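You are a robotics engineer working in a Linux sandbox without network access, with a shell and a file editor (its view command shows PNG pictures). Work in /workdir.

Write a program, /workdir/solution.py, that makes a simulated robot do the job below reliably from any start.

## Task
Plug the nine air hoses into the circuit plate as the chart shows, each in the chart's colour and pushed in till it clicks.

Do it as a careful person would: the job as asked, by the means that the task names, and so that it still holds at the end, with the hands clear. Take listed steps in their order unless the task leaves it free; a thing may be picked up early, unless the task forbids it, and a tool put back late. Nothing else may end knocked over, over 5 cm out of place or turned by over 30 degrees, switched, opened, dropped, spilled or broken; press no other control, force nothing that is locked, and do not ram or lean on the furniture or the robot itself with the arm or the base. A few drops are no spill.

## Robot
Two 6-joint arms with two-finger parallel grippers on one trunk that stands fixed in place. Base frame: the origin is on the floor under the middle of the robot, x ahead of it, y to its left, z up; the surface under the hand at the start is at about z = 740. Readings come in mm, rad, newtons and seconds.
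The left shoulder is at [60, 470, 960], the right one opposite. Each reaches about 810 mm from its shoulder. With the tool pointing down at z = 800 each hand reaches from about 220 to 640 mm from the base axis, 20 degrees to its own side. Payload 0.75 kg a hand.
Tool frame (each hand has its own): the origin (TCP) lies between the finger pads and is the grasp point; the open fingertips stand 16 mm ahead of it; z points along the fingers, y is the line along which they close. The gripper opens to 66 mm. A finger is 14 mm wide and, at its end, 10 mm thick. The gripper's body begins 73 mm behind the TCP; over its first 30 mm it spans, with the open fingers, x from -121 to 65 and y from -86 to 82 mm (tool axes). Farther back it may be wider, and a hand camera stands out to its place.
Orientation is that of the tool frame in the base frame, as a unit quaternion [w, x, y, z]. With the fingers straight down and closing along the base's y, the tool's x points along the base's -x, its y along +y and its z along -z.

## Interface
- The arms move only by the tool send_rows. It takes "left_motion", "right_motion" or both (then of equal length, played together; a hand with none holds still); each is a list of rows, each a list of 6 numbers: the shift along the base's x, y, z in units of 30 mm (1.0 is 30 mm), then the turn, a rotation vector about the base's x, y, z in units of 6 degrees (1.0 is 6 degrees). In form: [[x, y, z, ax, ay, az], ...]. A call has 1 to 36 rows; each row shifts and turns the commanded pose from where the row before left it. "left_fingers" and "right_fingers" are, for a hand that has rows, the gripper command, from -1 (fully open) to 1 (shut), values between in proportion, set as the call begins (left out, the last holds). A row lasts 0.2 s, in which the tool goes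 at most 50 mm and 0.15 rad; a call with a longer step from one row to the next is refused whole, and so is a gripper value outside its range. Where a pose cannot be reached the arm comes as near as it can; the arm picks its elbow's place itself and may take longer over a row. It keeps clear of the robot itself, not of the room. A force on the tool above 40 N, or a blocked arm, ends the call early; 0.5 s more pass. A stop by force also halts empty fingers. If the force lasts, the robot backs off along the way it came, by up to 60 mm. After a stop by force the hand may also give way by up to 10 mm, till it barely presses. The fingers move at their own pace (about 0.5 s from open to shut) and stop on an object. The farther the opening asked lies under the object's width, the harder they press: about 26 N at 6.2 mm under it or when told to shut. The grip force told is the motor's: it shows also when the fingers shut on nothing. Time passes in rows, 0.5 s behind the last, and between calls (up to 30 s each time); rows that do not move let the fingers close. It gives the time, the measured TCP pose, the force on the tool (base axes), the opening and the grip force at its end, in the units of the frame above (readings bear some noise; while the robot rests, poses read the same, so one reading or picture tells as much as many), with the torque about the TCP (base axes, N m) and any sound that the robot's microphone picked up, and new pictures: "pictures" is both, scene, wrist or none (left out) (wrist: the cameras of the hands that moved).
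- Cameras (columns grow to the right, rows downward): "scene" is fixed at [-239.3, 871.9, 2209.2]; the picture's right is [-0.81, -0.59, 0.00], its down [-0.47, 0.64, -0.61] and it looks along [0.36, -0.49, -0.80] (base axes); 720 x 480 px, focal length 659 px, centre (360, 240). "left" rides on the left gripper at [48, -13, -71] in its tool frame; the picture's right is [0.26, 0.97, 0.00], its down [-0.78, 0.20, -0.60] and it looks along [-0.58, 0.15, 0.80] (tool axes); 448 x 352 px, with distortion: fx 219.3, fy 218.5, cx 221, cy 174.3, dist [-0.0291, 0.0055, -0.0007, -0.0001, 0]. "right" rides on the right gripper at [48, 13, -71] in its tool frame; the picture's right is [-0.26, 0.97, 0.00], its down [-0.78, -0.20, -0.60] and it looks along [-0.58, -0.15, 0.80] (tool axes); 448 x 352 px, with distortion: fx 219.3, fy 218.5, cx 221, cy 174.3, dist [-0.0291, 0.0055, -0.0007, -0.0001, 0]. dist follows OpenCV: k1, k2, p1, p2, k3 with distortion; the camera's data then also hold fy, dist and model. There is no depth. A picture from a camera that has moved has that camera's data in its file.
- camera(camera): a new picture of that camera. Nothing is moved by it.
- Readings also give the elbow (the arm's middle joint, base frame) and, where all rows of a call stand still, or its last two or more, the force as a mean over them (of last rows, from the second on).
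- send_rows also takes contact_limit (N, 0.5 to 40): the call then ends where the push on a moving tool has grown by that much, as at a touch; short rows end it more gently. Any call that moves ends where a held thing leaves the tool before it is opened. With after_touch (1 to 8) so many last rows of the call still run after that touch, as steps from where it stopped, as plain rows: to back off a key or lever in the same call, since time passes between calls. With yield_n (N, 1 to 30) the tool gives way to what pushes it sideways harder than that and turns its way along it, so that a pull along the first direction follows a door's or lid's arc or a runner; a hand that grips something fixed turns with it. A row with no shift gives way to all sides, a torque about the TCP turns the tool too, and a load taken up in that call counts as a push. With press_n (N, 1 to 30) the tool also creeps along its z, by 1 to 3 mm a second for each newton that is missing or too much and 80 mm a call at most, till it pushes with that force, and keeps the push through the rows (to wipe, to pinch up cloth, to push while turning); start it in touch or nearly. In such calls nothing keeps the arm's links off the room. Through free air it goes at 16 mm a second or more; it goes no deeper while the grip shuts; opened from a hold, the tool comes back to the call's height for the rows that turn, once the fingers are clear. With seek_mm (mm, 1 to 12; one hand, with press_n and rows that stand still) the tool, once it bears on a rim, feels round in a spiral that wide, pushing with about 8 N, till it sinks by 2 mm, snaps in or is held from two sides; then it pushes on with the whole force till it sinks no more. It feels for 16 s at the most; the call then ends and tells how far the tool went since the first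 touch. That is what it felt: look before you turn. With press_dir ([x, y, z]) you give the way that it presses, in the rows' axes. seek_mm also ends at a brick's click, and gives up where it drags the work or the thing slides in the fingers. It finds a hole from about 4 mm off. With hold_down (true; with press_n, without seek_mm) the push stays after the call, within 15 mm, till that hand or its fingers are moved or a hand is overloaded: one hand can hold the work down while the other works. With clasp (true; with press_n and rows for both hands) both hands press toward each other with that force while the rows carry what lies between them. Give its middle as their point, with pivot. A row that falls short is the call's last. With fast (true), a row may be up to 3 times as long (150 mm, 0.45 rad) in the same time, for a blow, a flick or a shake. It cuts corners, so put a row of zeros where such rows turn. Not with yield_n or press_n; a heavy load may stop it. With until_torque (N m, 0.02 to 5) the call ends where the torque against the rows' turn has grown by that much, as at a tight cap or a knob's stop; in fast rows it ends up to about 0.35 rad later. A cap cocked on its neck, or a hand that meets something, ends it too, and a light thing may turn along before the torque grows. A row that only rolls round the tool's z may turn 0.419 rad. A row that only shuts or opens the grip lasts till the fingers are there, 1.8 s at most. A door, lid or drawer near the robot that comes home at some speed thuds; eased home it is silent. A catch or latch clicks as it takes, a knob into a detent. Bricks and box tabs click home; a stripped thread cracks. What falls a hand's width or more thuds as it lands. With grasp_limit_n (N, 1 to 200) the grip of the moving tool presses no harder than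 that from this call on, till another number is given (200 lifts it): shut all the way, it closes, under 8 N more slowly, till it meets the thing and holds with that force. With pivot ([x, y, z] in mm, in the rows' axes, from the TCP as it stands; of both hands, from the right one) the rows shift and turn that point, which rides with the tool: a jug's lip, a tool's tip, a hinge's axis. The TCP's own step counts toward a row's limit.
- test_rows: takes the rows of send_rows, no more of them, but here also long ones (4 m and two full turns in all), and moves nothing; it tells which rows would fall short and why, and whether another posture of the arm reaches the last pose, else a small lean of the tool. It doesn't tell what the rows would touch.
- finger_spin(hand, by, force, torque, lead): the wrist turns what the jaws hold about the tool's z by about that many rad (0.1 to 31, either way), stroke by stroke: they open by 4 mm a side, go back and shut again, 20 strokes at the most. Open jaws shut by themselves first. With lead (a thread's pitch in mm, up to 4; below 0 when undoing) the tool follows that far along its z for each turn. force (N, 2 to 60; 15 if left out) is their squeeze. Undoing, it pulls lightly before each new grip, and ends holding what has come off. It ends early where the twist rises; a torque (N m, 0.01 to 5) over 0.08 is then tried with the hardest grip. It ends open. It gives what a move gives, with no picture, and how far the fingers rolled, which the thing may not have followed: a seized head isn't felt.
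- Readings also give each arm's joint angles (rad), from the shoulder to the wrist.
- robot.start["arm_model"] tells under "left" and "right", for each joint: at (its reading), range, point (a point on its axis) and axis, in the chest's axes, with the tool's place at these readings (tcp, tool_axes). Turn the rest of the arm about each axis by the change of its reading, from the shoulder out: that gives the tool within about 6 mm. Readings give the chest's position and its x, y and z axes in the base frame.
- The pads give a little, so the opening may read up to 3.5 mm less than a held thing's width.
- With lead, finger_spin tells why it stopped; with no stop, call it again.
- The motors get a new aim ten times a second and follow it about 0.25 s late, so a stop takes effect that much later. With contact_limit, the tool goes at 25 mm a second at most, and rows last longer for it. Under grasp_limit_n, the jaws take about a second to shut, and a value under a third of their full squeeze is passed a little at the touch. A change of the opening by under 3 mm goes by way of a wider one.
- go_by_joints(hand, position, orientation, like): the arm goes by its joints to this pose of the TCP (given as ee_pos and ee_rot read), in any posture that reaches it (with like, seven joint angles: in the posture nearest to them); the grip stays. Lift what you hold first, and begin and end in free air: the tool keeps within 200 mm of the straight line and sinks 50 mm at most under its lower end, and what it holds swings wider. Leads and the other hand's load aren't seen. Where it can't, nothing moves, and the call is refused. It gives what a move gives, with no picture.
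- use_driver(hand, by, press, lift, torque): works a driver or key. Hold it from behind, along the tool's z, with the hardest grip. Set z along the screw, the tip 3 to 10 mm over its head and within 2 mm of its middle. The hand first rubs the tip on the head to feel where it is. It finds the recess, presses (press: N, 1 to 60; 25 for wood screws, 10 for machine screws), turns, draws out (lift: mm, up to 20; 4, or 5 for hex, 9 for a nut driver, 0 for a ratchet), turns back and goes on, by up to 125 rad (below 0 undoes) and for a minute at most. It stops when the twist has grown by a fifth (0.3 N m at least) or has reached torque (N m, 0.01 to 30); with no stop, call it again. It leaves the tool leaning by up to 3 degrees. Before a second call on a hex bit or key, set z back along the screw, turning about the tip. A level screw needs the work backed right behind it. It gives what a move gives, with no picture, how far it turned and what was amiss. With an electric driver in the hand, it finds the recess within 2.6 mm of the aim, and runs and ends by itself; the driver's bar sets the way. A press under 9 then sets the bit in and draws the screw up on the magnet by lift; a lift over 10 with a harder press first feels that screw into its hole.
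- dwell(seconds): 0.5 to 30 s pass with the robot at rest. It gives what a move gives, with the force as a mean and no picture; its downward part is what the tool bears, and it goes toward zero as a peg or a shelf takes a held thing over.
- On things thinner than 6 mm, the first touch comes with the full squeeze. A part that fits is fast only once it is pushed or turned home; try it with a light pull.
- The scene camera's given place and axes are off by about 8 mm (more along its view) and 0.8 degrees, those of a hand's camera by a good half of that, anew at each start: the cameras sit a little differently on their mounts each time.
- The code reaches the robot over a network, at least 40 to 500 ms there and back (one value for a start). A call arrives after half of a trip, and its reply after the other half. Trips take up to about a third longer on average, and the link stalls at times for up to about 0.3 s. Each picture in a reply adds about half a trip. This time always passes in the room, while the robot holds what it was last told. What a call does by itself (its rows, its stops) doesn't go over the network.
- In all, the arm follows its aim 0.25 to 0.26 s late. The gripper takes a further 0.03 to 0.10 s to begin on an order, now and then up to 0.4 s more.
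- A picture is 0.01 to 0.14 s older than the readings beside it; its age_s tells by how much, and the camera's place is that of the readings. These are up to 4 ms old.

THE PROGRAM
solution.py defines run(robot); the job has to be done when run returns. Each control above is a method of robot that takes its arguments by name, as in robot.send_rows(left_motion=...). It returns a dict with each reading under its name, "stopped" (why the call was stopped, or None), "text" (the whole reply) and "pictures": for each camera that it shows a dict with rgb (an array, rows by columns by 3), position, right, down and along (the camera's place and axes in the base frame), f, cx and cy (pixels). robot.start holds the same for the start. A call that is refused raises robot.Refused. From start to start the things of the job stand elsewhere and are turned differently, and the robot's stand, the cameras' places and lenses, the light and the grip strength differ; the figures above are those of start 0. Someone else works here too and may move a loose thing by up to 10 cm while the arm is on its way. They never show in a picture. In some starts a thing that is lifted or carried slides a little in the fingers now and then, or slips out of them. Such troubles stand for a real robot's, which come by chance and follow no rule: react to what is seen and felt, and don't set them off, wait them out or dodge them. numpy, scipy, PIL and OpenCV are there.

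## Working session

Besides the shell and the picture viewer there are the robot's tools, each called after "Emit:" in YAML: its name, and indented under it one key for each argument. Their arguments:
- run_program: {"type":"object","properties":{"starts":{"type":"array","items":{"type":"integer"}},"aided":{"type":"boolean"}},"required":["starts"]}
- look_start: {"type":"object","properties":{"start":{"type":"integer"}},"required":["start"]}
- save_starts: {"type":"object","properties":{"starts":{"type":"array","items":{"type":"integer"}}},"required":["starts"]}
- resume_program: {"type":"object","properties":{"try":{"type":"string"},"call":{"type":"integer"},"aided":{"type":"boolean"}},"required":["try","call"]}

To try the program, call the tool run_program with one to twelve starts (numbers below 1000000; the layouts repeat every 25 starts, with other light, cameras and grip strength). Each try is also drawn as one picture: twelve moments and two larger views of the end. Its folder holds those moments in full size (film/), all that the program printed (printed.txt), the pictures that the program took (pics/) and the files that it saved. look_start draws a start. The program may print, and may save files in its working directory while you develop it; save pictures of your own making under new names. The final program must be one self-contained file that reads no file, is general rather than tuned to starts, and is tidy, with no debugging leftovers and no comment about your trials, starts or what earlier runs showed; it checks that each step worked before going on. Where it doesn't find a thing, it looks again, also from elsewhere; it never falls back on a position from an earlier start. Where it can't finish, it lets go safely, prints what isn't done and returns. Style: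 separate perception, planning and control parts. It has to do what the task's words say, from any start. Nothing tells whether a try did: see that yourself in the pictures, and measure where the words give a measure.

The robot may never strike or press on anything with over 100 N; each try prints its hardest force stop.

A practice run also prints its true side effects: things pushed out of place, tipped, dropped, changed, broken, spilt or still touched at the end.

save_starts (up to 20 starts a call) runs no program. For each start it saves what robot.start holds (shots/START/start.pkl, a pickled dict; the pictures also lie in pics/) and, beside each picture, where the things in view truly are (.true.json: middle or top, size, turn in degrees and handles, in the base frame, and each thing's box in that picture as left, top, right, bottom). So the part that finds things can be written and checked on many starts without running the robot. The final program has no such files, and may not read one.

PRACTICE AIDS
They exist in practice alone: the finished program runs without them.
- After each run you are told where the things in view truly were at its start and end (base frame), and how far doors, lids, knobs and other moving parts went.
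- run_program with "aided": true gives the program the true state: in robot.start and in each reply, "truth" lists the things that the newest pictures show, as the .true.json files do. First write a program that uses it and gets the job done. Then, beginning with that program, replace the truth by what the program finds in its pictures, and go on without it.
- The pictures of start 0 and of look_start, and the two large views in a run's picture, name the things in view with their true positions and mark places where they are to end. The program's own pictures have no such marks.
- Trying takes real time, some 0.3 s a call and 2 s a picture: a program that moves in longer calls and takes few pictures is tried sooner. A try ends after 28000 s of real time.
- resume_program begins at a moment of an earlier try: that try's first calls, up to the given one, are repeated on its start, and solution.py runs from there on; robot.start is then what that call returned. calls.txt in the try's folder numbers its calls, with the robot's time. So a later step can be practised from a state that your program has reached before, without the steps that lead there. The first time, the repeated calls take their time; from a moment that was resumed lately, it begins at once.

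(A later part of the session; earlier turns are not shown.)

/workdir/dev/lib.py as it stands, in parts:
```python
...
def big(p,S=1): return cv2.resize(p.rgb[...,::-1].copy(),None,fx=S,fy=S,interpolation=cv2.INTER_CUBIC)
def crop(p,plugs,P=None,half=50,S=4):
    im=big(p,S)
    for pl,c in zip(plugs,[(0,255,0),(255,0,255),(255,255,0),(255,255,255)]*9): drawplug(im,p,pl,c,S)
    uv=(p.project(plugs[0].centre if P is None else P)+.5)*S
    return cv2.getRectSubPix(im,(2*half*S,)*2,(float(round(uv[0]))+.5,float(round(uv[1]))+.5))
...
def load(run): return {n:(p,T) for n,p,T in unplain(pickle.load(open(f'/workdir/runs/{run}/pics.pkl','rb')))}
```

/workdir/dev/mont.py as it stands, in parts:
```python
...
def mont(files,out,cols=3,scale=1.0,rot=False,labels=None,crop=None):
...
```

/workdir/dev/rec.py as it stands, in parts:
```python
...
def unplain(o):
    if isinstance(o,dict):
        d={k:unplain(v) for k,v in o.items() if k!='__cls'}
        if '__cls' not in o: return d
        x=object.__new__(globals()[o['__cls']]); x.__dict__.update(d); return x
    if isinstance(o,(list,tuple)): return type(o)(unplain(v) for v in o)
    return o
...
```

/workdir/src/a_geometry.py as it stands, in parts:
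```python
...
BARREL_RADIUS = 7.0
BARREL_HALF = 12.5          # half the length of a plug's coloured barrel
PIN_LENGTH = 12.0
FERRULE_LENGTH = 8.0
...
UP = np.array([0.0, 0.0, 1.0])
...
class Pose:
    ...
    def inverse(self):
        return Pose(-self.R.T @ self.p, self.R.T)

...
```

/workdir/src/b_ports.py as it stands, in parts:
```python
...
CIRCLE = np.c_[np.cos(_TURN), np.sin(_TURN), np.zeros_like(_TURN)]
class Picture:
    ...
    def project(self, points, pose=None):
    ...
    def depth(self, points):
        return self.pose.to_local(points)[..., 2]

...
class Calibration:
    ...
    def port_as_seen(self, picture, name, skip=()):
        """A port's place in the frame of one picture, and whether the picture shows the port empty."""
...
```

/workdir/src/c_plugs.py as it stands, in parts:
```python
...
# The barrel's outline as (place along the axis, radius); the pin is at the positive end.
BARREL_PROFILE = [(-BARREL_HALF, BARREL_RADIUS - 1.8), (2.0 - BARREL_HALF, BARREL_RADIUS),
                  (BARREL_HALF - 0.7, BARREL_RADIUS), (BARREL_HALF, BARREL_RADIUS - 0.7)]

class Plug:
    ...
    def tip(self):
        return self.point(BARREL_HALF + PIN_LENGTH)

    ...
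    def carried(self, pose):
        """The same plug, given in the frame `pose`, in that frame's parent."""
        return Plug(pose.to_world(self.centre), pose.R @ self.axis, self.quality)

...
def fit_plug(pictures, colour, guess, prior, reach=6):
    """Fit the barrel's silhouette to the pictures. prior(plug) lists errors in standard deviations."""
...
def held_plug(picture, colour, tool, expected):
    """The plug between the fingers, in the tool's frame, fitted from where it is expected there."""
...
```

```bash
cd /workdir; cat src/e_control.py dev/rec.py dev/x2.py dev/lib.py dev/mk.sh dev/v2.py
```

```text
# =============================================================================
# Control: moving the arms and taking pictures
# =============================================================================

ROW_UNITS = np.array([30.0] * 3 + [np.radians(6.0)] * 3)
ROWS_PER_CALL = 36
FULL_OPENING = 66.0


class Trouble(Exception):
    """A step did not work out."""


def finger_command(opening):
    return float(np.clip(1 - 2 * opening / FULL_OPENING, -1, 1))


class Play:
    """Predicts where the soft joints of an arm come to rest, relative to their command."""

    def __init__(self, hand):
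        self.hand = hand
        self.learnt = np.zeros((2, 6))      # for falling and for rising joints

    def lag(self, q, direction):
        """Reading minus command; `direction` runs from -1 (falling) to 1 (rising) for each joint."""
        elbow, wrist, tool = arm_frames(self.hand, q)
        outward = unit(np.r_[(wrist - SHOULDER[self.hand])[:2], 0])
        lever = 0.6 * wrist + 0.4 * tool.p
        sag = np.array([0, 3.7e-5 * (lever - SHOULDER[self.hand]) @ outward,
                        2.7e-5 * (lever - elbow) @ outward, 0, 0, 0])
        friction = np.array([0.003, 0.004, 0.004, 0.003, 0.003, 0.002]) + 0.55 * np.abs(sag)
        rising = (direction + 1) / 2
        return sag - direction * friction + (1 - rising) * self.learnt[0] + rising * self.learnt[1]

    def observe(self, q, direction, lag):
        surprise = np.clip(lag - self.lag(q, direction), -0.01, 0.01)
        self.learnt += 0.35 * surprise * np.array([direction <= -1, direction >= 1])


class Rig:
    """The robot, moved and read in true poses."""

    def __init__(self, robot):
        self.robot = robot
        self.readings = dict(robot.start)
        self.calibration = Calibration()
        self.play = {hand: Play(hand) for hand in HANDS}
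        self.command = {hand: self.read_pose(hand) for hand in HANDS}

    # ---- readings ----

    def joints(self, hand):
        return joint_angles(self.readings, hand)

    def posture(self, hand):
        return self.joints(hand) + self.calibration.joint_errors(hand)

    def read_pose(self, hand):
        return Pose(self.readings[hand + '_ee_pos'], from_quaternion(self.readings[hand + '_ee_rot']))

    def pose(self, hand):
        return self.calibration.correction(hand, self.joints(hand)) @ self.read_pose(hand)

    def width(self, hand):
        return float(self.readings[hand + '_width'])

    def force(self, hand):
        return np.array(self.readings[hand + '_ft_force'], float)

    def look(self, hand):
        data = self.robot.camera(camera=hand)['pictures'][hand]
        picture = Picture(hand, data, self.joints(hand))
        picture.pose = self.calibration.camera_pose(picture)
        return picture

    # ---- motion ----

    def send(self, commands, openings=None, **options):
        """Play equally long lists of commanded poses, one list for each hand that takes part."""
        count = len(next(iter(commands.values())))
        for first in range(0, count, ROWS_PER_CALL):
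            arguments = {hand + '_fingers': finger_command(opening) for hand, opening in (openings or {}).items()}
            for hand, poses in commands.items():
                chain = [self.command[hand]] + poses[first:first + ROWS_PER_CALL]
                arguments[hand + '_motion'] = [(a.step_to(b) / ROW_UNITS).tolist() for a, b in zip(chain, chain[1:])]
            reply = self.robot.send_rows(pictures='none', **arguments, **options)
            self.readings.update(reply)
            cut_short = reply['stopped'] or any('out of reach' in key for key in reply)
            for hand, poses in commands.items():
                self.command[hand] = self.read_pose(hand) if cut_short else poses[:first + ROWS_PER_CALL][-1]
            if cut_short:
                break
        return reply

    def home(self, hand, q):
        """Go to joint angles by an absolute command, so that the commanded pose is known."""
        pose = forward(hand, q)
        self.readings.update(self.robot.go_by_joints(
            hand=hand, position=pose.p.tolist(), orientation=to_quaternion(pose.R), like=np.insert(q, 2, 0).tolist()))
        self.command[hand] = pose

    def fingers(self, hand, opening, **options):
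        return self.send({hand: [self.command[hand]] * 3}, {hand: opening}, **options)

    def wait(self, seconds):
        self.readings.update(self.robot.dwell(seconds=seconds))

    def follow(self, paths, speed=150.0, openings=None, **options):
        """Move along paths, each a function from 0..1 to true joint angles, at up to `speed` mm/s."""
        grid = np.linspace(0, 1, 41)
        effort = np.zeros(len(grid) - 1)
        for hand, path in paths.items():
            qs = np.array([path(s) for s in grid])
            poses = [forward(hand, q) for q in qs]
            steps = np.array([a.step_to(b) for a, b in zip(poses, poses[1:])])
            effort = np.max([effort, np.linalg.norm(steps[:, :3], axis=1) / (0.2 * speed),
                             np.linalg.norm(steps[:, 3:], axis=1) / 0.11,
                             np.abs(np.diff(qs, axis=0)).max(1) / 0.2], axis=0)
        done = np.r_[0, np.cumsum(effort + 1e-6)]
        pace = np.minimum(1, np.minimum(*(np.arange(1, int(done[-1]) + 4)[::d] for d in (1, -1))) / 3)
        marks = np.interp(np.cumsum(pace) / pace.sum() * done[-1], done, grid)
        commands = {}
        for hand, path in paths.items():
            errors = self.calibration.joint_errors(hand)
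            qs = np.array([path(s) for s in np.r_[0, marks]]) - errors
            direction, commands[hand] = np.zeros(6), []
            slack = forward(hand, qs[0] - self.play[hand].lag(qs[0], direction)).step_to(self.command[hand])
            for before, q, share in zip(qs, qs[1:], np.linspace(1, 0, len(qs))[1:]):
                direction = np.clip(direction + (q - before) / 0.004, -1, 1)
                commands[hand].append(forward(hand, q - self.play[hand].lag(q, direction)).moved(slack * share ** 4))
        return self.send(commands, openings, **options)

    def swing(self, goals, **options):
        """Go to true joint angles, straight in joint space."""
        def path(start, goal):
            return lambda s: start + s * (goal - start)
        return self.follow({hand: path(self.posture(hand), q) for hand, q in goals.items()}, **options)

    def glide(self, goals, **options):
        """Go to true poses along straight lines."""
        return self.follow({hand: straight_path(hand, self.posture(hand), goal) for hand, goal in goals.items()},
                           **options)

    def nudge(self, hand, step, **options):
        """Make a small step (shift and turn), allowing for the joints' play."""
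        q, play = self.joints(hand), self.play[hand]
        weights = np.array([1.0] * 3 + [90.0] * 3)
        J = arm_jacobian(hand, q) * weights[:, None]
        ease = np.diag([10.0, 10.0, 10.0, 25.0, 15.0, 15.0]) ** 2
        change = np.linalg.solve(J.T @ J + ease, J.T @ (step * weights))
        moving = np.abs(change) * np.linalg.norm(J, axis=0) > 0.35
        direction = np.sign(change) * moving
        commanded = self.commanded_joints(hand)
        commanded[moving] = (q + change - play.lag(q, direction))[moving]
        stride = self.command[hand].step_to(forward(hand, commanded))
        rows = 2 + int(max(norm(stride[:3]) / 8, norm(stride[3:]) / 0.06))
        reply = self.send({hand: [self.command[hand].moved(stride * (k + 1) / rows) for k in range(rows)]}, **options)
        if not reply['stopped'] and not options:
            moved = (self.joints(hand) - q) * direction > 0.0015
            play.observe(q, direction * moved, self.joints(hand) - commanded)
        return reply

    def commanded_joints(self, hand):
        q = self.joints(hand)
        J = arm_jacobian(hand, q) * np.array([1.0] * 3 + [200.0] * 3)[:, None]
        for _ in range(3):
            gap = forward(hand, q).step_to(self.command[hand]) * ([1.0] * 3 + [200.0] * 3)
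            q = q + np.linalg.solve(J.T @ J + 25 * np.eye(6), J.T @ gap)
        return q

    def settle(self, hand, goal, tolerance=1.0, tries=5):
        """Nudge the tool till it is within `tolerance` mm of `goal`; returns the distance left."""
        for _ in range(tries):
            step = self.pose(hand).step_to(goal)
            if norm(step[:3]) < tolerance and norm(step[3:]) < 0.03:
                break
            if self.nudge(hand, step)['stopped']:
                break
        return norm(goal.p - self.pose(hand).p)


# ---------------- development only ----------------
import pickle, traceback, time, copy
np.set_printoptions(precision=2, suppress=True, linewidth=200)
D=np.radians
class Rec:
    def __init__(s,robot): s.r=robot; s.start=robot.start; s.Refused=robot.Refused; s.n=0; s.f=open('log.txt','w'); s.pics=[]; s.t0=time.time(); s.last=dict(robot.start)
    def __getattr__(s,name):
        def call(**k):
            o=getattr(s.r,name)(**k); s.n+=1; s.last.update(o)
            ex={a:b for a,b in o.items() if a not in('stopped','text','t','pictures','truth','chest position','chest axes','stops so far') and not a.startswith(('left_','right_')) and 'joints allow' not in a}
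            if name=='camera': s.f.write(f'{s.n} camera {k}\n')
            else:
                hs=[h for h in HANDS if h+'_motion' in k or k.get('hand')==h]
                s.f.write(f"{s.n} {name} t={o.get('t')} "+' '.join(f"{h} n={len(k.get(h+'_motion',[]))} p={o[h+'_ee_pos']} F={o[h+'_ft_force']} w={o[h+'_width']}" for h in hs)+f" {({a:b for a,b in k.items() if not a.endswith('motion') and a!='pictures'}) or ''} {o.get('stopped') or ''} {ex or ''}\n")
            s.f.flush(); return o
        return call
def note(*a):
    REC.f.write('   # '+' '.join(str(x.round(2) if isinstance(x,np.ndarray) else round(x,2) if isinstance(x,float) else x) for x in a)+'\n'); REC.f.flush()
_look=Rig.look
def _look2(self,hand):
    p=_look(self,hand); REC.pics.append((REC.n,p,{h:self.pose(h) for h in HANDS})); return p
Rig.look=_look2
def plain(o):
    if isinstance(o,Picture): return {'__cls':'Picture',**{k:plain(v) for k,v in o.__dict__.items() if k not in('colours','brightness','brass','_purity')},'_purity':{}}
    if type(o).__name__ in globals() and hasattr(o,'__dict__') and not isinstance(o,(Rec,np.ndarray)): return {'__cls':type(o).__name__,**{k:plain(v) for k,v in o.__dict__.items() if k not in('robot','rig')}}
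    if isinstance(o,dict): return {k:plain(v) for k,v in o.items()}
    if isinstance(o,(list,tuple)): return type(o)(plain(v) for v in o)
    return o
def unplain(o):
    if isinstance(o,dict):
        d={k:unplain(v) for k,v in o.items() if k!='__cls'}
        if '__cls' not in o: return d
        x=object.__new__(globals()[o['__cls']]); x.__dict__.update(d); return x
    if isinstance(o,(list,tuple)): return type(o)(unplain(v) for v in o)
    return o
def checkpoint(rig,name,**extra):
    note('CHECKPOINT',name,REC.n); pickle.dump(plain(dict(rig=rig,**extra)),open(f'cp_{name}.pkl','wb'))
def restore(path):
    d=unplain(pickle.load(open('/workdir/runs/'+path,'rb'))); d['rig'].robot=REC; return d
def harness(fn,robot):
    global REC
    REC=Rec(robot)
    try: fn(REC)
    except Exception: note(traceback.format_exc()); print(traceback.format_exc()[-600:])
    finally:
        pickle.dump(plain(REC.pics),open('pics.pkl','wb')); note('real',time.time()-REC.t0)
SURVEY=[((370,90,900),-20,0),((390,60,890),-55,10),((400,60,860),-80,45),((370,30,860),-15,45),((420,150,900),-95,10)]
E6=np.array([1,1,1,57,57,57])
def P(pl): return f'{pl.centre.round(1)} {pl.axis.round(3)*1} q{pl.quality:.2f} ang {np.degrees(np.arctan2(pl.axis[0],pl.axis[2])):.1f}'
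def park(hand): return posture_near(hand,Pose([350,SIDE[hand]*330,1020],leaning(0,0)))
def survey(rig):
    for hand in HANDS: rig.home(hand,park(hand))
    for hand in HANDS:
        s=SIDE[hand]
        for k,(p,az,t) in enumerate(SURVEY):
            c=rig.calibration.plate().p if rig.calibration.sightings else np.array([400,-70,0])
            q=posture_near(hand,Pose([p[0]+c[0]-400,c[1]+s*p[1],p[2]],leaning(D(az)*s,D(t))))
            rig.swing({hand:q},speed=200)
            note('err',rig.pose(hand).step_to(forward(hand,q))*E6)
            pic=rig.look(hand)
            if k<2: note('search',rig.calibration.search(pic))
            else: note('learn',len(rig.calibration.learn(pic,8)))
        rig.calibration.refit()
        rig.swing({hand:park(hand)},speed=200)
    note(rig.calibration.values[:4],np.degrees(rig.calibration.joint_errors('left')),np.degrees(rig.calibration.joint_errors('right')))
def pick(rig,hand,colour):
    s=SIDE[hand]
    rig.swing({hand:posture_near(hand,Pose([340,270 if s>0 else -400,900],leaning(0,D(-20))))},speed=200)
    plugs=lying_plugs(rig.look(hand),colour); note([p.centre.round() for p in plugs])
    plug=min(plugs,key=lambda p:p.centre[0]+abs(p.centre[1])*.3)
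    R=leaning(heading(-plug.axis),0)
    rig.swing({hand:posture_near(hand,Pose(np.r_[plug.centre[:2],800]-R[:,0]*-15,R))},openings={hand:40})
    plug=min(lying_plugs(rig.look(hand),colour),key=lambda p:norm(p.centre-plug.centre)); note(P(plug))
    R=leaning(heading(-plug.axis),0); goal=Pose(np.r_[plug.centre[:2],740+17.5],R)
    rig.glide({hand:goal.shifted(UP*10)},openings={hand:34}); note('err',rig.pose(hand).step_to(goal.shifted(UP*10))*E6)
    for z in (3,0):
        rig.nudge(hand,rig.pose(hand).step_to(goal.shifted(UP*z))); note('err',rig.pose(hand).step_to(goal.shifted(UP*z))*E6)
    rig.fingers(hand,0)
    rig.glide({hand:goal.shifted(UP*100+[50,0,0])},speed=100)
    rig.glide({hand:goal.shifted(UP*280+[80,0,0])},speed=100)
def take(rig,hand,colour,expect,az):
    plug=Plug(expect,-UP); pics=[]
    for k,back in enumerate((75,35,0)):
        goal=pose_around(plug,GRIP,az); goal=goal.shifted(-goal.R[:,2]*back*.5-about_z(az)[:,0]*back*.7)
        if k==0: rig.swing({hand:posture_near(hand,goal)},openings={hand:66}); rig.wait(3)
        else: rig.glide({hand:goal},speed=80)
        pic=rig.look(hand); pics.append(pic)
        found=hanging_plugs(pic,colour); plug=min(found,key=lambda p:norm(p.centre-plug.centre)); note('mono',P(plug))
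        if k: plug=fit_plug(pics[-2:],colour,plug,hanging_prior); note('duo',P(plug))
    goal=pose_around(plug,GRIP,az); note('err',rig.pose(hand).step_to(goal)*E6); note('settle',rig.settle(hand,goal,1.2,3))
    exp=plug.carried(rig.pose(hand).inverse()); note('expected',P(exp))
    rig.fingers(hand,0); held=held_plug(rig.look(hand),colour,rig.pose(hand),exp); note('held',P(held))
    return held
def go(robot):
    rig=Rig(robot); survey(rig); checkpoint(rig,'survey'); colour='yellow'
    pick(rig,'left',colour); checkpoint(rig,'picked')
    c=rig.calibration.plate().p; AZ={'left':D(-70),'right':D(70)}; F={h:about_z(AZ[h])[:,0] for h in HANDS}
    S=np.array([c[0],20,970.])
    rig.swing({'left':posture_near('left',Pose(S-F['left']*80+UP*195,leaning(AZ['left'],D(20))))},speed=120)
    grips={}
    grips['right']=take(rig,'right',colour,rig.pose('left').p+F['left']*85-UP*195,AZ['right'])
    S=np.array([c[0]-10,0,1110.])
    rig.glide({h:Pose(S-F[h]*80,leaning(AZ[h],D(35))) for h in HANDS},speed=100)
    rig.look('right'); rig.fingers('left',66)
    S=np.array([c[0],-20,970.])
    rig.swing({'right':posture_near('right',Pose(S-F['right']*80+UP*170,leaning(AZ['right'],D(15)))),'left':posture_near('left',Pose(S-F['left']*110+UP*50,leaning(AZ['left'],D(50))))},speed=100)
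    grips['left']=take(rig,'left',colour,rig.pose('right').p+F['right']*80-UP*170,AZ['left'])
    ports={'left':'S2','right':'V14'}; AZ={'left':D(-55),'right':D(65)}
    S=np.array([c[0],0,1000.])
    rig.glide({h:pose_around(Plug(S-F[h]*55,-UP),grips[h],AZ[h]) for h in HANDS},speed=100)
    for z in (70,12):
        rig.glide({h:pose_around(plug_over(rig.calibration.port(ports[h]),z+(h=='right')*10),grips[h],AZ[h]) for h in HANDS},speed=100)
    checkpoint(rig,'hover',grips=grips)
    for h in HANDS:
        for z in (8,4):
            pic=rig.look(h); grips[h]=held_plug(pic,colour,rig.pose(h),grips[h]); note('held',P(grips[h]))
            port,ok=rig.calibration.port_as_seen(pic,ports[h]); note('port',ok,port-rig.calibration.port(ports[h]))
            note('settle',rig.settle(h,pose_around(plug_over(port,z),grips[h],AZ[h]),.8,4))
        rig.look(h); rig.look(OTHER[h]); checkpoint(rig,'aim'+h,grips=grips,port=port)
        for z in (1,-2,-5,-8,-11,-14):
            goal=pose_around(plug_over(port,z),grips[h],AZ[h]); o=rig.nudge(h,rig.pose(h).step_to(goal)); note(z,'tip',rig.pose(h).to_world(grips[h].tip)-port)
        rig.look(h)
        for k in range(4):
            o=rig.send({h:[rig.command[h].shifted(-UP*2)]*2}); note('tip',rig.pose(h).to_world(grips[h].tip)-port)
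            if o['stopped'] or 'click' in o['text']: break
        note('held',P(held_plug(rig.look(h),colour,rig.pose(h),grips[h]))); rig.look(OTHER[h])
    for h in HANDS:
        rig.fingers(h,30); T=rig.pose(h); rig.glide({h:T.shifted(-T.R[:,2]*70)}); rig.look(h)
def run(robot): harness(go,robot)
import glob,pickle,sys,time,os
for _f in sorted(glob.glob('/workdir/src/[a-z]_*.py')): exec(compile(open(_f).read(),_f,'exec'))
np.set_printoptions(precision=2, suppress=True, linewidth=200)
def pics_of(path):
    L=pickle.load(open(path,'rb')); V=[]
    for i,o in enumerate(L):
        for h in HANDS:
            if h in o.get('pictures',{}) and h+'_ee_pos' in o:
                p=Picture(h,o['pictures'][h],joint_angles(o,h)); p.i=i; p.o=o; V.append(p)
    return V
from mont import mont
def drawplug(im,p,plug,col=(0,255,0),S=1):
    pts,_=outline(p,plug); f=lambda P: np.round(((np.clip(p.project(P),-2000,2000)+.5)*S-.5)*8).astype(np.int32)
    cv2.polylines(im,[f(pts)],True,col,1,cv2.LINE_AA,3); cv2.polylines(im,[f(plug.point(np.array([BARREL_HALF,BARREL_HALF+PIN_LENGTH])))],False,col,1,cv2.LINE_AA,3)
def big(p,S=1): return cv2.resize(p.rgb[...,::-1].copy(),None,fx=S,fy=S,interpolation=cv2.INTER_CUBIC)
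def crop(p,plugs,P=None,half=50,S=4):
    im=big(p,S)
    for pl,c in zip(plugs,[(0,255,0),(255,0,255),(255,255,0),(255,255,255)]*9): drawplug(im,p,pl,c,S)
    uv=(p.project(plugs[0].centre if P is None else P)+.5)*S
    return cv2.getRectSubPix(im,(2*half*S,)*2,(float(round(uv[0]))+.5,float(round(uv[1]))+.5))
exec(open('/workdir/dev/rec.py').read().replace('Rig.look=_look2',''))
def load(run): return {n:(p,T) for n,p,T in unplain(pickle.load(open(f'/workdir/runs/{run}/pics.pkl','rb')))}
#!/bin/bash
cd /workdir; cat src/[a-z]_*.py dev/rec.py dev/$1.py > solution.py; python3 -m py_compile solution.py
exec(open('/workdir/dev/lib.py').read())
run=sys.argv[1]; P=load(run); ns=[int(a) for a in sys.argv[2:]]
mont([big(P[n][0]) for n in ns],'v/m.png',3,1,True,[str(n) for n in ns])
```

View /workdir/start0/pics/000_scene.png

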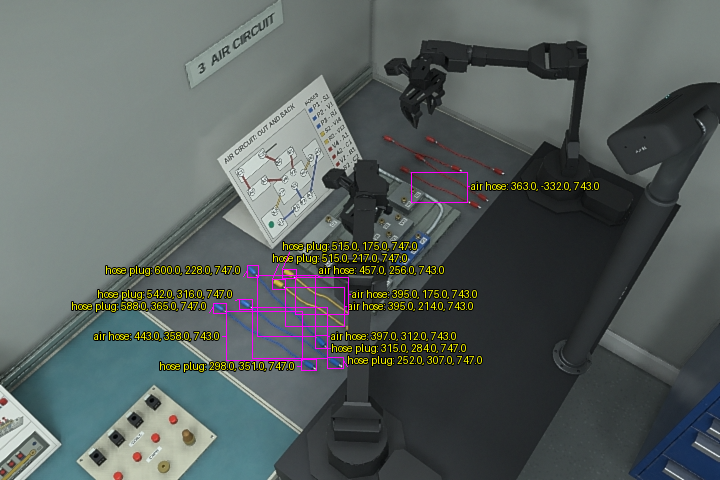

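```bash
cd /workdir; cat runs/010_start0/log.txt | cut -c1-220 | tail -130; ls runs shots
```

```text
42 camera {'camera': 'right'}
   # mono [365.1  22.1 966.6] [ 0.03  0.07 -1.  ] q0.83 ang 178.6
   # duo [365.1  21.9 966.5] [ 0.01  0.05 -1.  ] q0.79 ang 179.5
   # err [-0.24  2.42  2.15 -7.72  4.23  0.21]
43 send_rows t=92.2 right n=4 p=[363.0, 18.6, 974.1] F=[0.6, 0.7, -2.7] w=66.2   
44 send_rows t=93.7 right n=4 p=[361.6, 18.2, 970.7] F=[-4.9, -5.6, 0.7] w=66.2   
45 send_rows t=95.1 right n=4 p=[361.3, 17.6, 971.6] F=[0.5, 0.7, -4.3] w=66.2   
   # settle 2.9
   # expected [0.8 0.1 6.9] [0.82 0.01 0.57] q0.79 ang 55.1
46 send_rows t=96.7 right n=3 p=[361.0, 17.7, 972.3] F=[0.2, 0.7, 0.3] w=12.5 {'right_fingers': 1.0}  
47 camera {'camera': 'right'}
   # held [1.5 0.  5.7] [0.8  0.01 0.6 ] q0.62 ang 53.4
48 send_rows t=100.1 left n=12 p=[324.3, 80.8, 1109.0] F=[4.7, -6.5, 3.5] w=12.5 right n=12 p=[322.7, -76.0, 1111.3] F=[-0.2, -0.1, -3.9] w=12.5   
49 camera {'camera': 'right'}
50 send_rows t=101.8 left n=3 p=[324.2, 79.7, 1108.8] F=[5.3, -6.3, 3.0] w=65.6 {'left_fingers': -1.0}  
51 send_rows t=103.8 left n=7 p=[323.4, 86.7, 1019.2] F=[4.8, -5.9, -0.2] w=65.6 right n=7 p=[332.2, -93.0, 1138.6] F=[-5.4, -7.8, -6.2] w=12.5   
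52 send_rows t=105.3 left n=4 p=[331.0, 62.8, 997.4] F=[-3.2, 4.2, 0.3] w=65.6 {'left_fingers': -1.0}  
53 dwell t=108.8  {'seconds': 3}  
54 camera {'camera': 'left'}
   # mono [344.6 -32.4 971. ] [-0.2  -0.14 -0.97] q0.98 ang -168.6
55 send_rows t=111.0 left n=6 p=[334.1, 12.4, 987.0] F=[-3.9, 5.1, -0.3] w=65.6   
56 camera {'camera': 'left'}
   # mono [343.8 -30.5 971.5] [-0.17 -0.22 -0.96] q0.96 ang -170.2
   # duo [344.1 -31.2 971.4] [-0.17 -0.21 -0.96] q0.97 ang -170.0
57 send_rows t=113.0 left n=5 p=[344.4, -23.7, 976.7] F=[-3.6, 5.1, 1.3] w=65.6   
58 camera {'camera': 'left'}
   # mono [343.4 -29.1 972.2] [-0.2  -0.18 -0.96] q0.88 ang -168.4
   # duo [343.6 -29.8 971.9] [-0.19 -0.19 -0.96] q0.90 ang -168.9
   # err [-1.56  1.86  1.63  1.18  0.93 -0.11]
59 send_rows t=114.6 left n=3 p=[343.2, -22.2, 976.2] F=[4.3, -7.2, -2.8] w=65.6   
60 send_rows t=115.8 left n=3 p=[341.8, -22.1, 979.2] F=[0.0, -1.7, -4.6] w=65.6   
61 send_rows t=117.2 left n=4 p=[343.3, -21.4, 977.9] F=[-4.0, 4.8, 0.5] w=65.6   
   # settle 0.64
   # expected [ 2.8 -0.6  7.6] [ 0.77 -0.    0.65] q0.90 ang 49.9
62 send_rows t=118.8 left n=3 p=[343.5, -22.1, 978.5] F=[-2.1, 2.0, 1.7] w=12.2 {'left_fingers': 1.0}  
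63 camera {'camera': 'left'}
   # held [3.2 0.3 6.2] [0.67 0.01 0.74] q0.75 ang 42.2
64 send_rows t=121.6 left n=10 p=[342.0, 57.4, 1005.7] F=[4.3, -6.5, -0.6] w=12.2 right n=10 p=[342.1, -54.8, 1006.4] F=[0.3, 0.1, 3.0] w=12.5   
65 send_rows t=124.1 left n=9 p=[339.3, 68.2, 891.5] F=[0.4, -1.5, 2.1] w=12.2 right n=9 p=[374.4, -11.6, 900.0] F=[-3.1, -5.5, 2.8] w=12.5   
66 send_rows t=128.5 left n=19 p=[340.5, 64.2, 834.8] F=[0.4, -1.4, 2.5] w=12.2 right n=19 p=[372.5, -10.4, 842.6] F=[0.9, 0.6, 2.3] w=12.5   
   # CHECKPOINT hover 66
67 camera {'camera': 'left'}
   # held [3.8 0.2 5.3] [0.65 0.01 0.76] q0.88 ang 40.6
   # port True [ 0.21 -0.14 -0.21]
68 send_rows t=129.9 left n=2 p=[337.5, 66.6, 827.4] F=[-3.4, 5.0, 1.5] w=12.2   
69 send_rows t=131.1 left n=3 p=[340.7, 67.3, 828.8] F=[1.4, -1.2, -5.0] w=12.5   
70 send_rows t=132.1 left n=2 p=[341.0, 66.8, 829.6] F=[3.4, -5.0, -3.6] w=12.5   
71 send_rows t=133.1 left n=2 p=[340.9, 66.9, 829.6] F=[2.3, -3.2, -5.1] w=12.6   
   # settle 0.97
72 camera {'camera': 'left'}
   # held [3.6 0.2 5.7] [0.65 0.02 0.76] q0.83 ang 40.8
   # port True [-2.63 -1.18 -1.04]
73 send_rows t=135.0 left n=4 p=[339.3, 66.0, 825.4] F=[0.9, -1.5, 2.9] w=12.5   
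74 send_rows t=136.2 left n=3 p=[338.3, 65.6, 825.2] F=[3.9, -5.5, -3.3] w=12.5   
75 send_rows t=137.1 left n=2 p=[338.1, 66.1, 824.9] F=[3.2, -5.0, -3.1] w=12.5   
76 send_rows t=138.1 left n=2 p=[338.2, 66.4, 824.9] F=[3.2, -5.6, -2.9] w=12.5   
   # settle 1.22
77 camera {'camera': 'left'}
78 camera {'camera': 'right'}
   # CHECKPOINT aimleft 78
79 send_rows t=139.6 left n=3 p=[337.1, 67.2, 820.3] F=[-0.7, 1.5, 2.1] w=12.0   
   # 1 tip [-0.52  1.82 -1.34]
80 send_rows t=140.6 left n=2 p=[338.5, 65.6, 820.1] F=[-4.0, 5.7, 3.4] w=12.3   
   # -2 tip [ 0.99  0.12 -1.52]
81 send_rows t=141.9 left n=3 p=[339.5, 66.2, 818.4] F=[-0.9, 3.6, 7.5] w=12.3   
   # -5 tip [ 1.76  0.52 -3.27]
82 send_rows t=142.9 left n=2 p=[338.3, 66.0, 817.0] F=[-2.3, 3.0, 8.0] w=12.3   
   # -8 tip [ 1.15  0.8  -4.66]
83 send_rows t=143.9 left n=2 p=[339.7, 65.9, 815.3] F=[-3.9, 7.6, 14.2] w=12.1   
   # -11 tip [ 1.83  0.12 -6.39]
84 send_rows t=144.9 left n=2 p=[339.7, 66.0, 812.1] F=[-6.7, 6.8, 15.6] w=12.1   {'heard': 'snap'}
   # -14 tip [ 2.2   0.29 -9.6 ]
85 camera {'camera': 'left'}
86 send_rows t=146.0 left n=2 p=[339.9, 65.8, 811.9] F=[-6.6, 9.3, 18.3] w=12.1   
   # tip [ 2.46  0.   -9.76]
87 send_rows t=147.0 left n=2 p=[340.3, 65.2, 811.7] F=[-7.7, 10.3, 19.6] w=12.1   
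   # tip [ 3.03 -0.73 -9.95]
88 send_rows t=148.0 left n=2 p=[340.4, 64.7, 811.5] F=[-9.7, 12.1, 21.9] w=12.1   
   # tip [  3.19  -1.29 -10.13]
89 send_rows t=149.0 left n=2 p=[340.7, 64.4, 811.1] F=[-9.3, 13.6, 24.1] w=12.1   
   # tip [  3.51  -1.59 -10.53]
90 camera {'camera': 'left'}
   # held [1.9 0.8 5.7] [0.7  0.01 0.72] q0.73 ang 44.2
91 camera {'camera': 'right'}
92 camera {'camera': 'right'}
   # held [3.2 0.5 3.1] [0.85 0.01 0.53] q0.52 ang 58.1
   # port True [ 0.05  0.12 -0.03]
93 send_rows t=150.9 right n=3 p=[377.1, -11.3, 829.7] F=[1.1, 1.2, 1.9] w=12.5   
94 send_rows t=152.1 right n=2 p=[375.7, -9.0, 828.5] F=[1.4, 0.9, 2.6] w=12.5   
95 send_rows t=153.2 right n=3 p=[375.2, -8.4, 829.7] F=[5.2, 5.1, -5.8] w=12.5   
   # settle 0.72
96 camera {'camera': 'right'}
   # held [3.3 0.2 2.8] [ 0.85 -0.01  0.52] q0.58 ang 58.6
   # port True [ 0.72  0.31 -0.03]
97 send_rows t=155.0 right n=4 p=[375.8, -8.9, 824.6] F=[0.6, 0.9, 2.8] w=12.5   
   # settle 0.76
98 camera {'camera': 'right'}
99 camera {'camera': 'left'}
   # CHECKPOINT aimright 99
100 send_rows t=156.3 right n=2 p=[375.6, -8.3, 822.5] F=[1.3, 0.9, 2.9] w=12.5   
   # 1 tip [-0.02  0.02  1.45]
101 send_rows t=157.3 right n=2 p=[376.1, -7.9, 819.2] F=[-2.8, -4.9, 5.2] w=12.5   
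   # -2 tip [ 0.39  0.56 -1.85]
102 send_rows t=158.4 right n=2 p=[376.8, -7.2, 819.1] F=[-3.8, -5.7, 6.6] w=12.5   
   # -5 tip [ 1.23  1.4  -1.94]
103 send_rows t=159.6 right n=3 p=[377.2, -6.5, 818.9] F=[-0.6, -1.2, 8.5] w=12.5   
   # -8 tip [ 1.9   2.12 -2.12]
104 send_rows t=160.8 right n=2 p=[377.7, -5.7, 818.6] F=[-2.3, -2.1, 11.4] w=12.5   
   # -11 tip [ 2.38  3.25 -2.39]
105 send_rows t=161.8 right n=2 p=[379.4, -6.5, 812.8] F=[3.3, 6.3, 5.3] w=12.5   
   # -14 tip [ 4.04  2.24 -8.22]
106 camera {'camera': 'right'}
107 send_rows t=162.9 right n=2 p=[379.6, -6.6, 811.3] F=[2.6, 1.8, 8.9] w=12.5   
   # tip [ 4.22  2.13 -9.71]
108 send_rows t=163.9 right n=2 p=[379.8, -6.4, 810.8] F=[2.9, 1.3, 10.3] w=12.5   
   # tip [  4.46   2.36 -10.22]
109 send_rows t=164.9 right n=2 p=[380.4, -6.2, 809.9] F=[0.0, -1.3, 13.1] w=12.5   
   # tip [  5.05   2.7  -11.1 ]
110 send_rows t=165.9 right n=2 p=[380.4, -6.0, 809.9] F=[-2.2, -2.8, 15.5] w=12.5   
   # tip [  5.09   2.93 -11.1 ]
111 camera {'camera': 'right'}
   # held [2.2 0.1 3.8] [ 0.89 -0.01  0.45] q0.52 ang 63.0
112 camera {'camera': 'left'}
113 send_rows t=167.6 left n=3 p=[336.2, 67.0, 796.6] F=[-0.7, -1.6, 2.7] w=29.8 {'left_fingers': 0.09090909090909094}  
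114 send_rows t=169.4 left n=6 p=[311.7, 105.7, 848.1] F=[3.4, -3.6, -4.0] w=29.8   
115 camera {'camera': 'left'}
116 send_rows t=170.9 right n=3 p=[375.9, -9.5, 795.0] F=[0.4, 0.1, 6.2] w=29.5 {'right_fingers': 0.09090909090909094}  
117 send_rows t=172.5 right n=5 p=[351.0, -62.5, 830.2] F=[3.6, 5.0, -4.9] w=29.5   
118 camera {'camera': 'right'}
   # real 298.03
runs:
003_start0
004_start2
005_start2
006_start0
006_start1
006_start14
006_start2
006_start20
006_start8
007_start20
007_start8
008_start0
008_start8
009_start0
009_start8
010_start0
010_start8

shots:
0
1
10
11
12
13
14
15
16
17
18
19
2
20
21
22
23
24
3
4
5
6
7
8
9
```

```bash
cd /workdir; export OMP_NUM_THREADS=1 OPENBLAS_NUM_THREADS=1; cat dev/mont.py; python3 dev/v2.py 010_start0 77 78 98 99 115 118
```

```text
import sys,cv2,numpy as np
def mont(files,out,cols=3,scale=1.0,rot=False,labels=None,crop=None):
    ims=[]
    for i,f in enumerate(files):
        im=cv2.imread(f) if isinstance(f,str) else f
        if crop: im=im[crop[1]:crop[3],crop[0]:crop[2]]
        if rot: im=im[::-1,::-1]
        im=cv2.resize(np.ascontiguousarray(im),None,fx=scale,fy=scale,interpolation=cv2.INTER_CUBIC if scale>1 else cv2.INTER_AREA)
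        cv2.putText(im,labels[i] if labels else (f.split('/')[-1][:-4] if isinstance(f,str) else str(i)),(4,16),0,.5,(0,255,255),1)
        ims.append(im)
    h=max(i.shape[0] for i in ims); w=max(i.shape[1] for i in ims)
    rows=(len(ims)+cols-1)//cols
    M=np.zeros((rows*h,cols*w,3),np.uint8)
    for i,im in enumerate(ims): M[i//cols*h:i//cols*h+im.shape[0],i%cols*w:i%cols*w+im.shape[1]]=im
    cv2.imwrite(out,M)
if __name__=='__main__':
    mont(sys.argv[4:],'/workdir/v/m.png',int(sys.argv[1]),float(sys.argv[2]),sys.argv[3]=='r')
```

View /workdir/v/m.png

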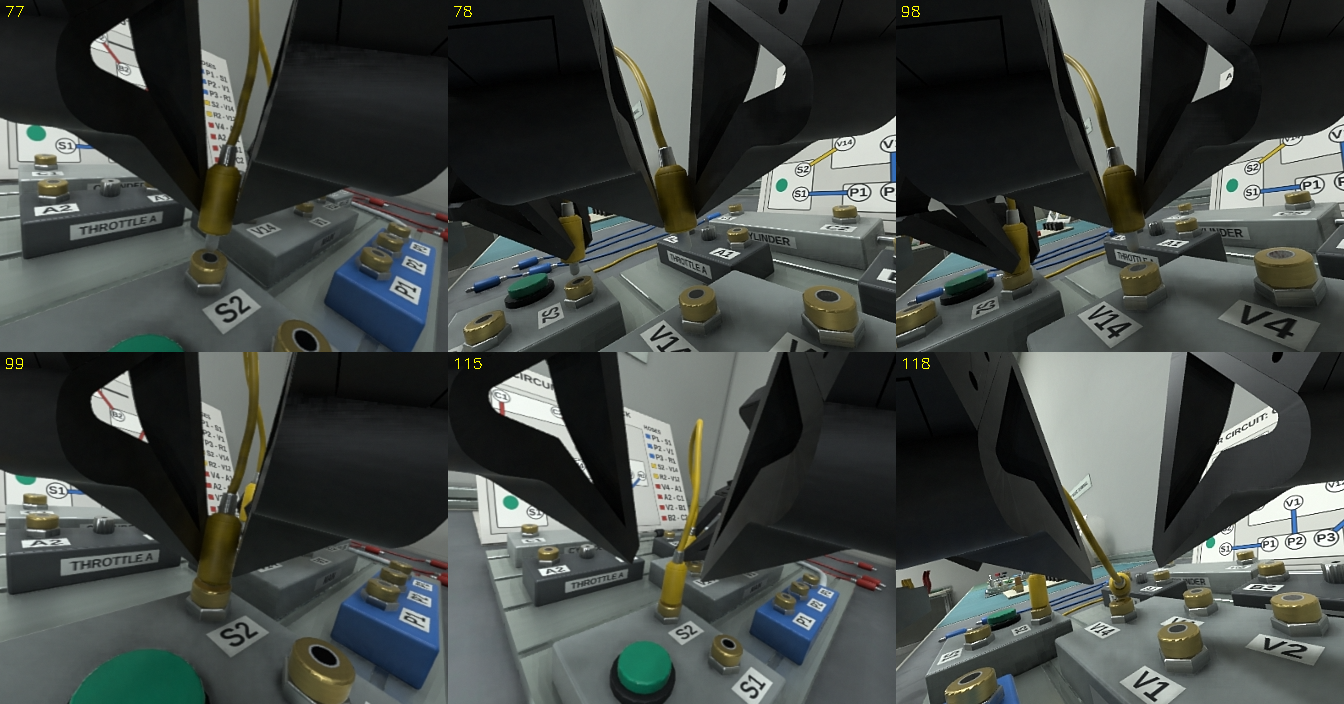

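```bash
cd /workdir; export OMP_NUM_THREADS=1 OPENBLAS_NUM_THREADS=1; cat > dev/t10.py <<'E'
exec(open('/workdir/dev/lib.py').read())
P=load('010_start0'); cal=unplain(pickle.load(open('/workdir/runs/010_start0/cp_hover.pkl','rb')))['rig'].calibration
port=cal.port('S2'); print(port)
ims=[]
for n in (115,118,112,99):
    p=P[n][0]; pl,ok=cal.port_as_seen(p,'S2',('S2','V14')); print(n,pl-port)
    S=8; im=big(p,S)
    f=lambda X: np.round(((p.project(X)+.5)*S-.5)*8).astype(np.int32)
    for z,r in ((0,7),(28,7),(36,3.5),(0,8)):
        cv2.polylines(im,[f(pl+r*CIRCLE+z*UP)],True,(0,255,0) if r!=8 else (255,0,255),1,cv2.LINE_AA,3)
    c=pl+UP*15; uv=(p.project(c)+.5)*S; half=int(30*219/p.depth(c)*S)
    ims.append(cv2.resize(cv2.getRectSubPix(im,(2*half,)*2,(float(uv[0]),float(uv[1]))),(450,450),interpolation=cv2.INTER_AREA))
mont([np.clip(i*1.5,0,255).astype(np.uint8) for i in ims],'v/m.png',4,1,True)
E
python3 dev/t10.py
```

```text
[340.77  60.86 792.59]
115 [-1.83 -0.54 -1.34]
118 [-0.49  0.03  0.32]
112 [-0.3  -0.42 -0.35]
99 [-0.59 -0.53 -0.07]
```

View /workdir/v/m.png

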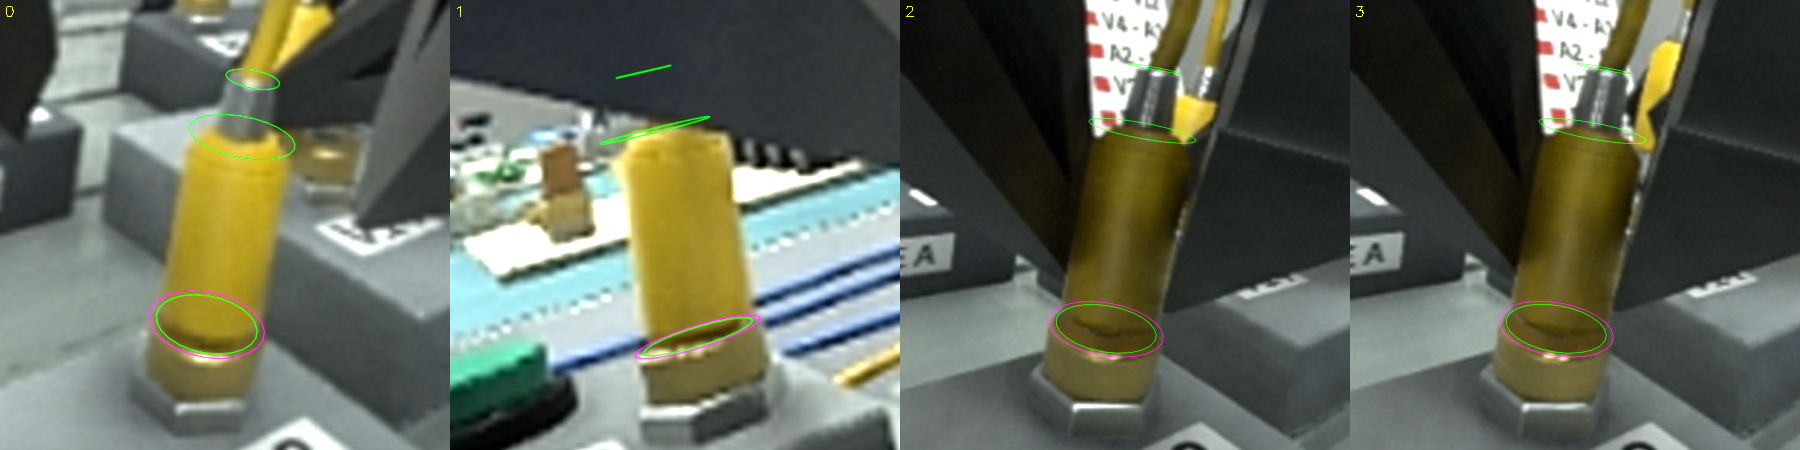

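```bash
cd /workdir; export OMP_NUM_THREADS=1 OPENBLAS_NUM_THREADS=1; sed -i 's/^BARREL_HALF = 12.5 /BARREL_HALF = 14.0 /; s/^PIN_LENGTH = 12.0/PIN_LENGTH = 9.0/' src/a_geometry.py
python3 - <<'E'
import re
s=open('/workdir/src/c_plugs.py').read()
s=s.replace("""BARREL_PROFILE = [(-BARREL_HALF, BARREL_RADIUS - 1.8), (2.0 - BARREL_HALF, BARREL_RADIUS),
                  (BARREL_HALF - 0.7, BARREL_RADIUS), (BARREL_HALF, BARREL_RADIUS - 0.7)]""","""BARREL_PROFILE = [(-BARREL_HALF, BARREL_RADIUS - 2.2), (2.3 - BARREL_HALF, BARREL_RADIUS),
                  (BARREL_HALF - 1.4, BARREL_RADIUS), (BARREL_HALF, BARREL_RADIUS - 1.4)]""")
open('/workdir/src/c_plugs.py','w').write(s)
E
cat > dev/t11.py <<'E'
exec(open('/workdir/dev/lib.py').read())
def P_(pl): return f'{pl.centre.round(1)} {pl.axis.round(3)*1} q{pl.quality:.2f} ang {np.degrees(np.arctan2(pl.axis[0],pl.axis[2])):.1f} tip {pl.tip.round(1)}'
P=load('010_start0'); d=unplain(pickle.load(open('/workdir/runs/010_start0/cp_hover.pkl','rb'))); cal=d['rig'].calibration
ims=[]
for h,ns in (('left',(63,67,72,77,85,90,99,112)),('right',(47,49,78,91,92,96,98,106,111))):
    g=d['grips'][h]
    for n in ns:
        p,T=P[n]; g=held_plug(p,'yellow',T[h],g); g=held_plug(p,'yellow',T[h],g); print(h,n,P_(g))
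        if n in(63,77,47,98): ims.append(crop(p,[g.carried(T[h])],half=55))
for h,a,b in (('left',77,78),('right',78,77),('right',98,99),('left',90,91)):
    T=P[a][1][h]; g=held_plug(P[a][0],'yellow',T,d['grips'][h])
    def prior(plug):
        l=plug.carried(T.inverse()); return np.r_[l.centre[1]/.7,l.axis[1]/.02]
    s=fit_plug([P[a][0],P[b][0]],'yellow',g.carried(T),prior); print('stereo',h,a,P_(s.carried(T.inverse())))
    ims.append(crop(P[b][0],[s,g.carried(T)],half=55))
mont([np.clip(i*1.6,0,255).astype(np.uint8) for i in ims],'v/m.png',4,1,True)
E
python3 dev/t11.py
```

```text
left 63 [ 0.7  1.  10.3] [ 0.78 -0.01  0.63] q1.00 ang 50.9 tip [18.6  0.8 24.8]
left 67 [1.4 1.  9.6] [ 0.71 -0.    0.7 ] q1.00 ang 45.5 tip [17.8  1.  25.7]
left 72 [1.6 1.  9.3] [0.68 0.01 0.73] q0.90 ang 43.0 tip [17.3  1.2 26.1]
left 77 [1.4 0.9 9.9] [ 0.76 -0.01  0.65] q0.94 ang 49.8 tip [19.   0.8 24.7]
left 85 [4.3 0.4 7.1] [ 0.71 -0.01  0.7 ] q0.77 ang 45.5 tip [20.7  0.1 23.2]
left 90 [4.1 0.4 5.2] [ 0.7  -0.    0.71] q0.67 ang 44.6 tip [20.3  0.4 21.6]
left 99 [4.3 0.3 4.3] [ 0.71 -0.    0.71] q0.69 ang 45.0 tip [20.6  0.2 20.6]
left 112 [4.6 0.4 4.1] [0.69 0.01 0.72] q0.62 ang 43.8 tip [20.5  0.7 20.7]
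right 47 [-0.6 -0.5  9.1] [0.9  0.03 0.43] q0.65 ang 64.7 tip [20.2  0.1 18.9]
right 49 [-0.8 -0.8  8.5] [0.89 0.01 0.45] q0.88 ang 63.3 tip [19.7 -0.4 18.8]
right 78 [-0.2 -0.7  8.4] [0.9  0.02 0.44] q0.67 ang 63.7 tip [20.4 -0.3 18.6]
right 91 [ 0.  -0.4  8.7] [0.89 0.01 0.45] q0.69 ang 63.3 tip [20.6 -0.1 19.1]
right 92 [ 0.2 -0.5  8.5] [0.9  0.02 0.44] q0.71 ang 63.9 tip [20.8 -0.  18.6]
right 96 [-0.  -0.9  8.6] [0.89 0.02 0.45] q0.65 ang 63.2 tip [20.5 -0.4 19. ]
right 98 [ 0.2 -0.4  8.9] [0.88 0.01 0.47] q0.62 ang 62.2 tip [20.5 -0.1 19.6]
right 106 [-0.6 -0.7  9.2] [0.86 0.02 0.5 ] q0.69 ang 59.7 tip [19.3 -0.3 20.8]
right 111 [-0.8 -0.6  9.2] [0.86 0.01 0.52] q0.54 ang 58.9 tip [18.9 -0.3 21.1]
stereo left 77 [1.7 0.8 9.2] [ 0.76 -0.    0.66] q0.59 ang 49.1 tip [19.1  0.8 24.3]
stereo right 78 [-0.2 -0.7  8.3] [0.9  0.02 0.44] q0.34 ang 63.6 tip [20.4 -0.3 18.5]
stereo right 98 [ 1.  -0.1  7.7] [0.94 0.04 0.34] q0.38 ang 70.2 tip [22.7  0.8 15.5]
stereo left 90 [2.8 0.8 6.4] [ 0.76 -0.01  0.65] q0.59 ang 49.4 tip [20.3  0.5 21.3]
```

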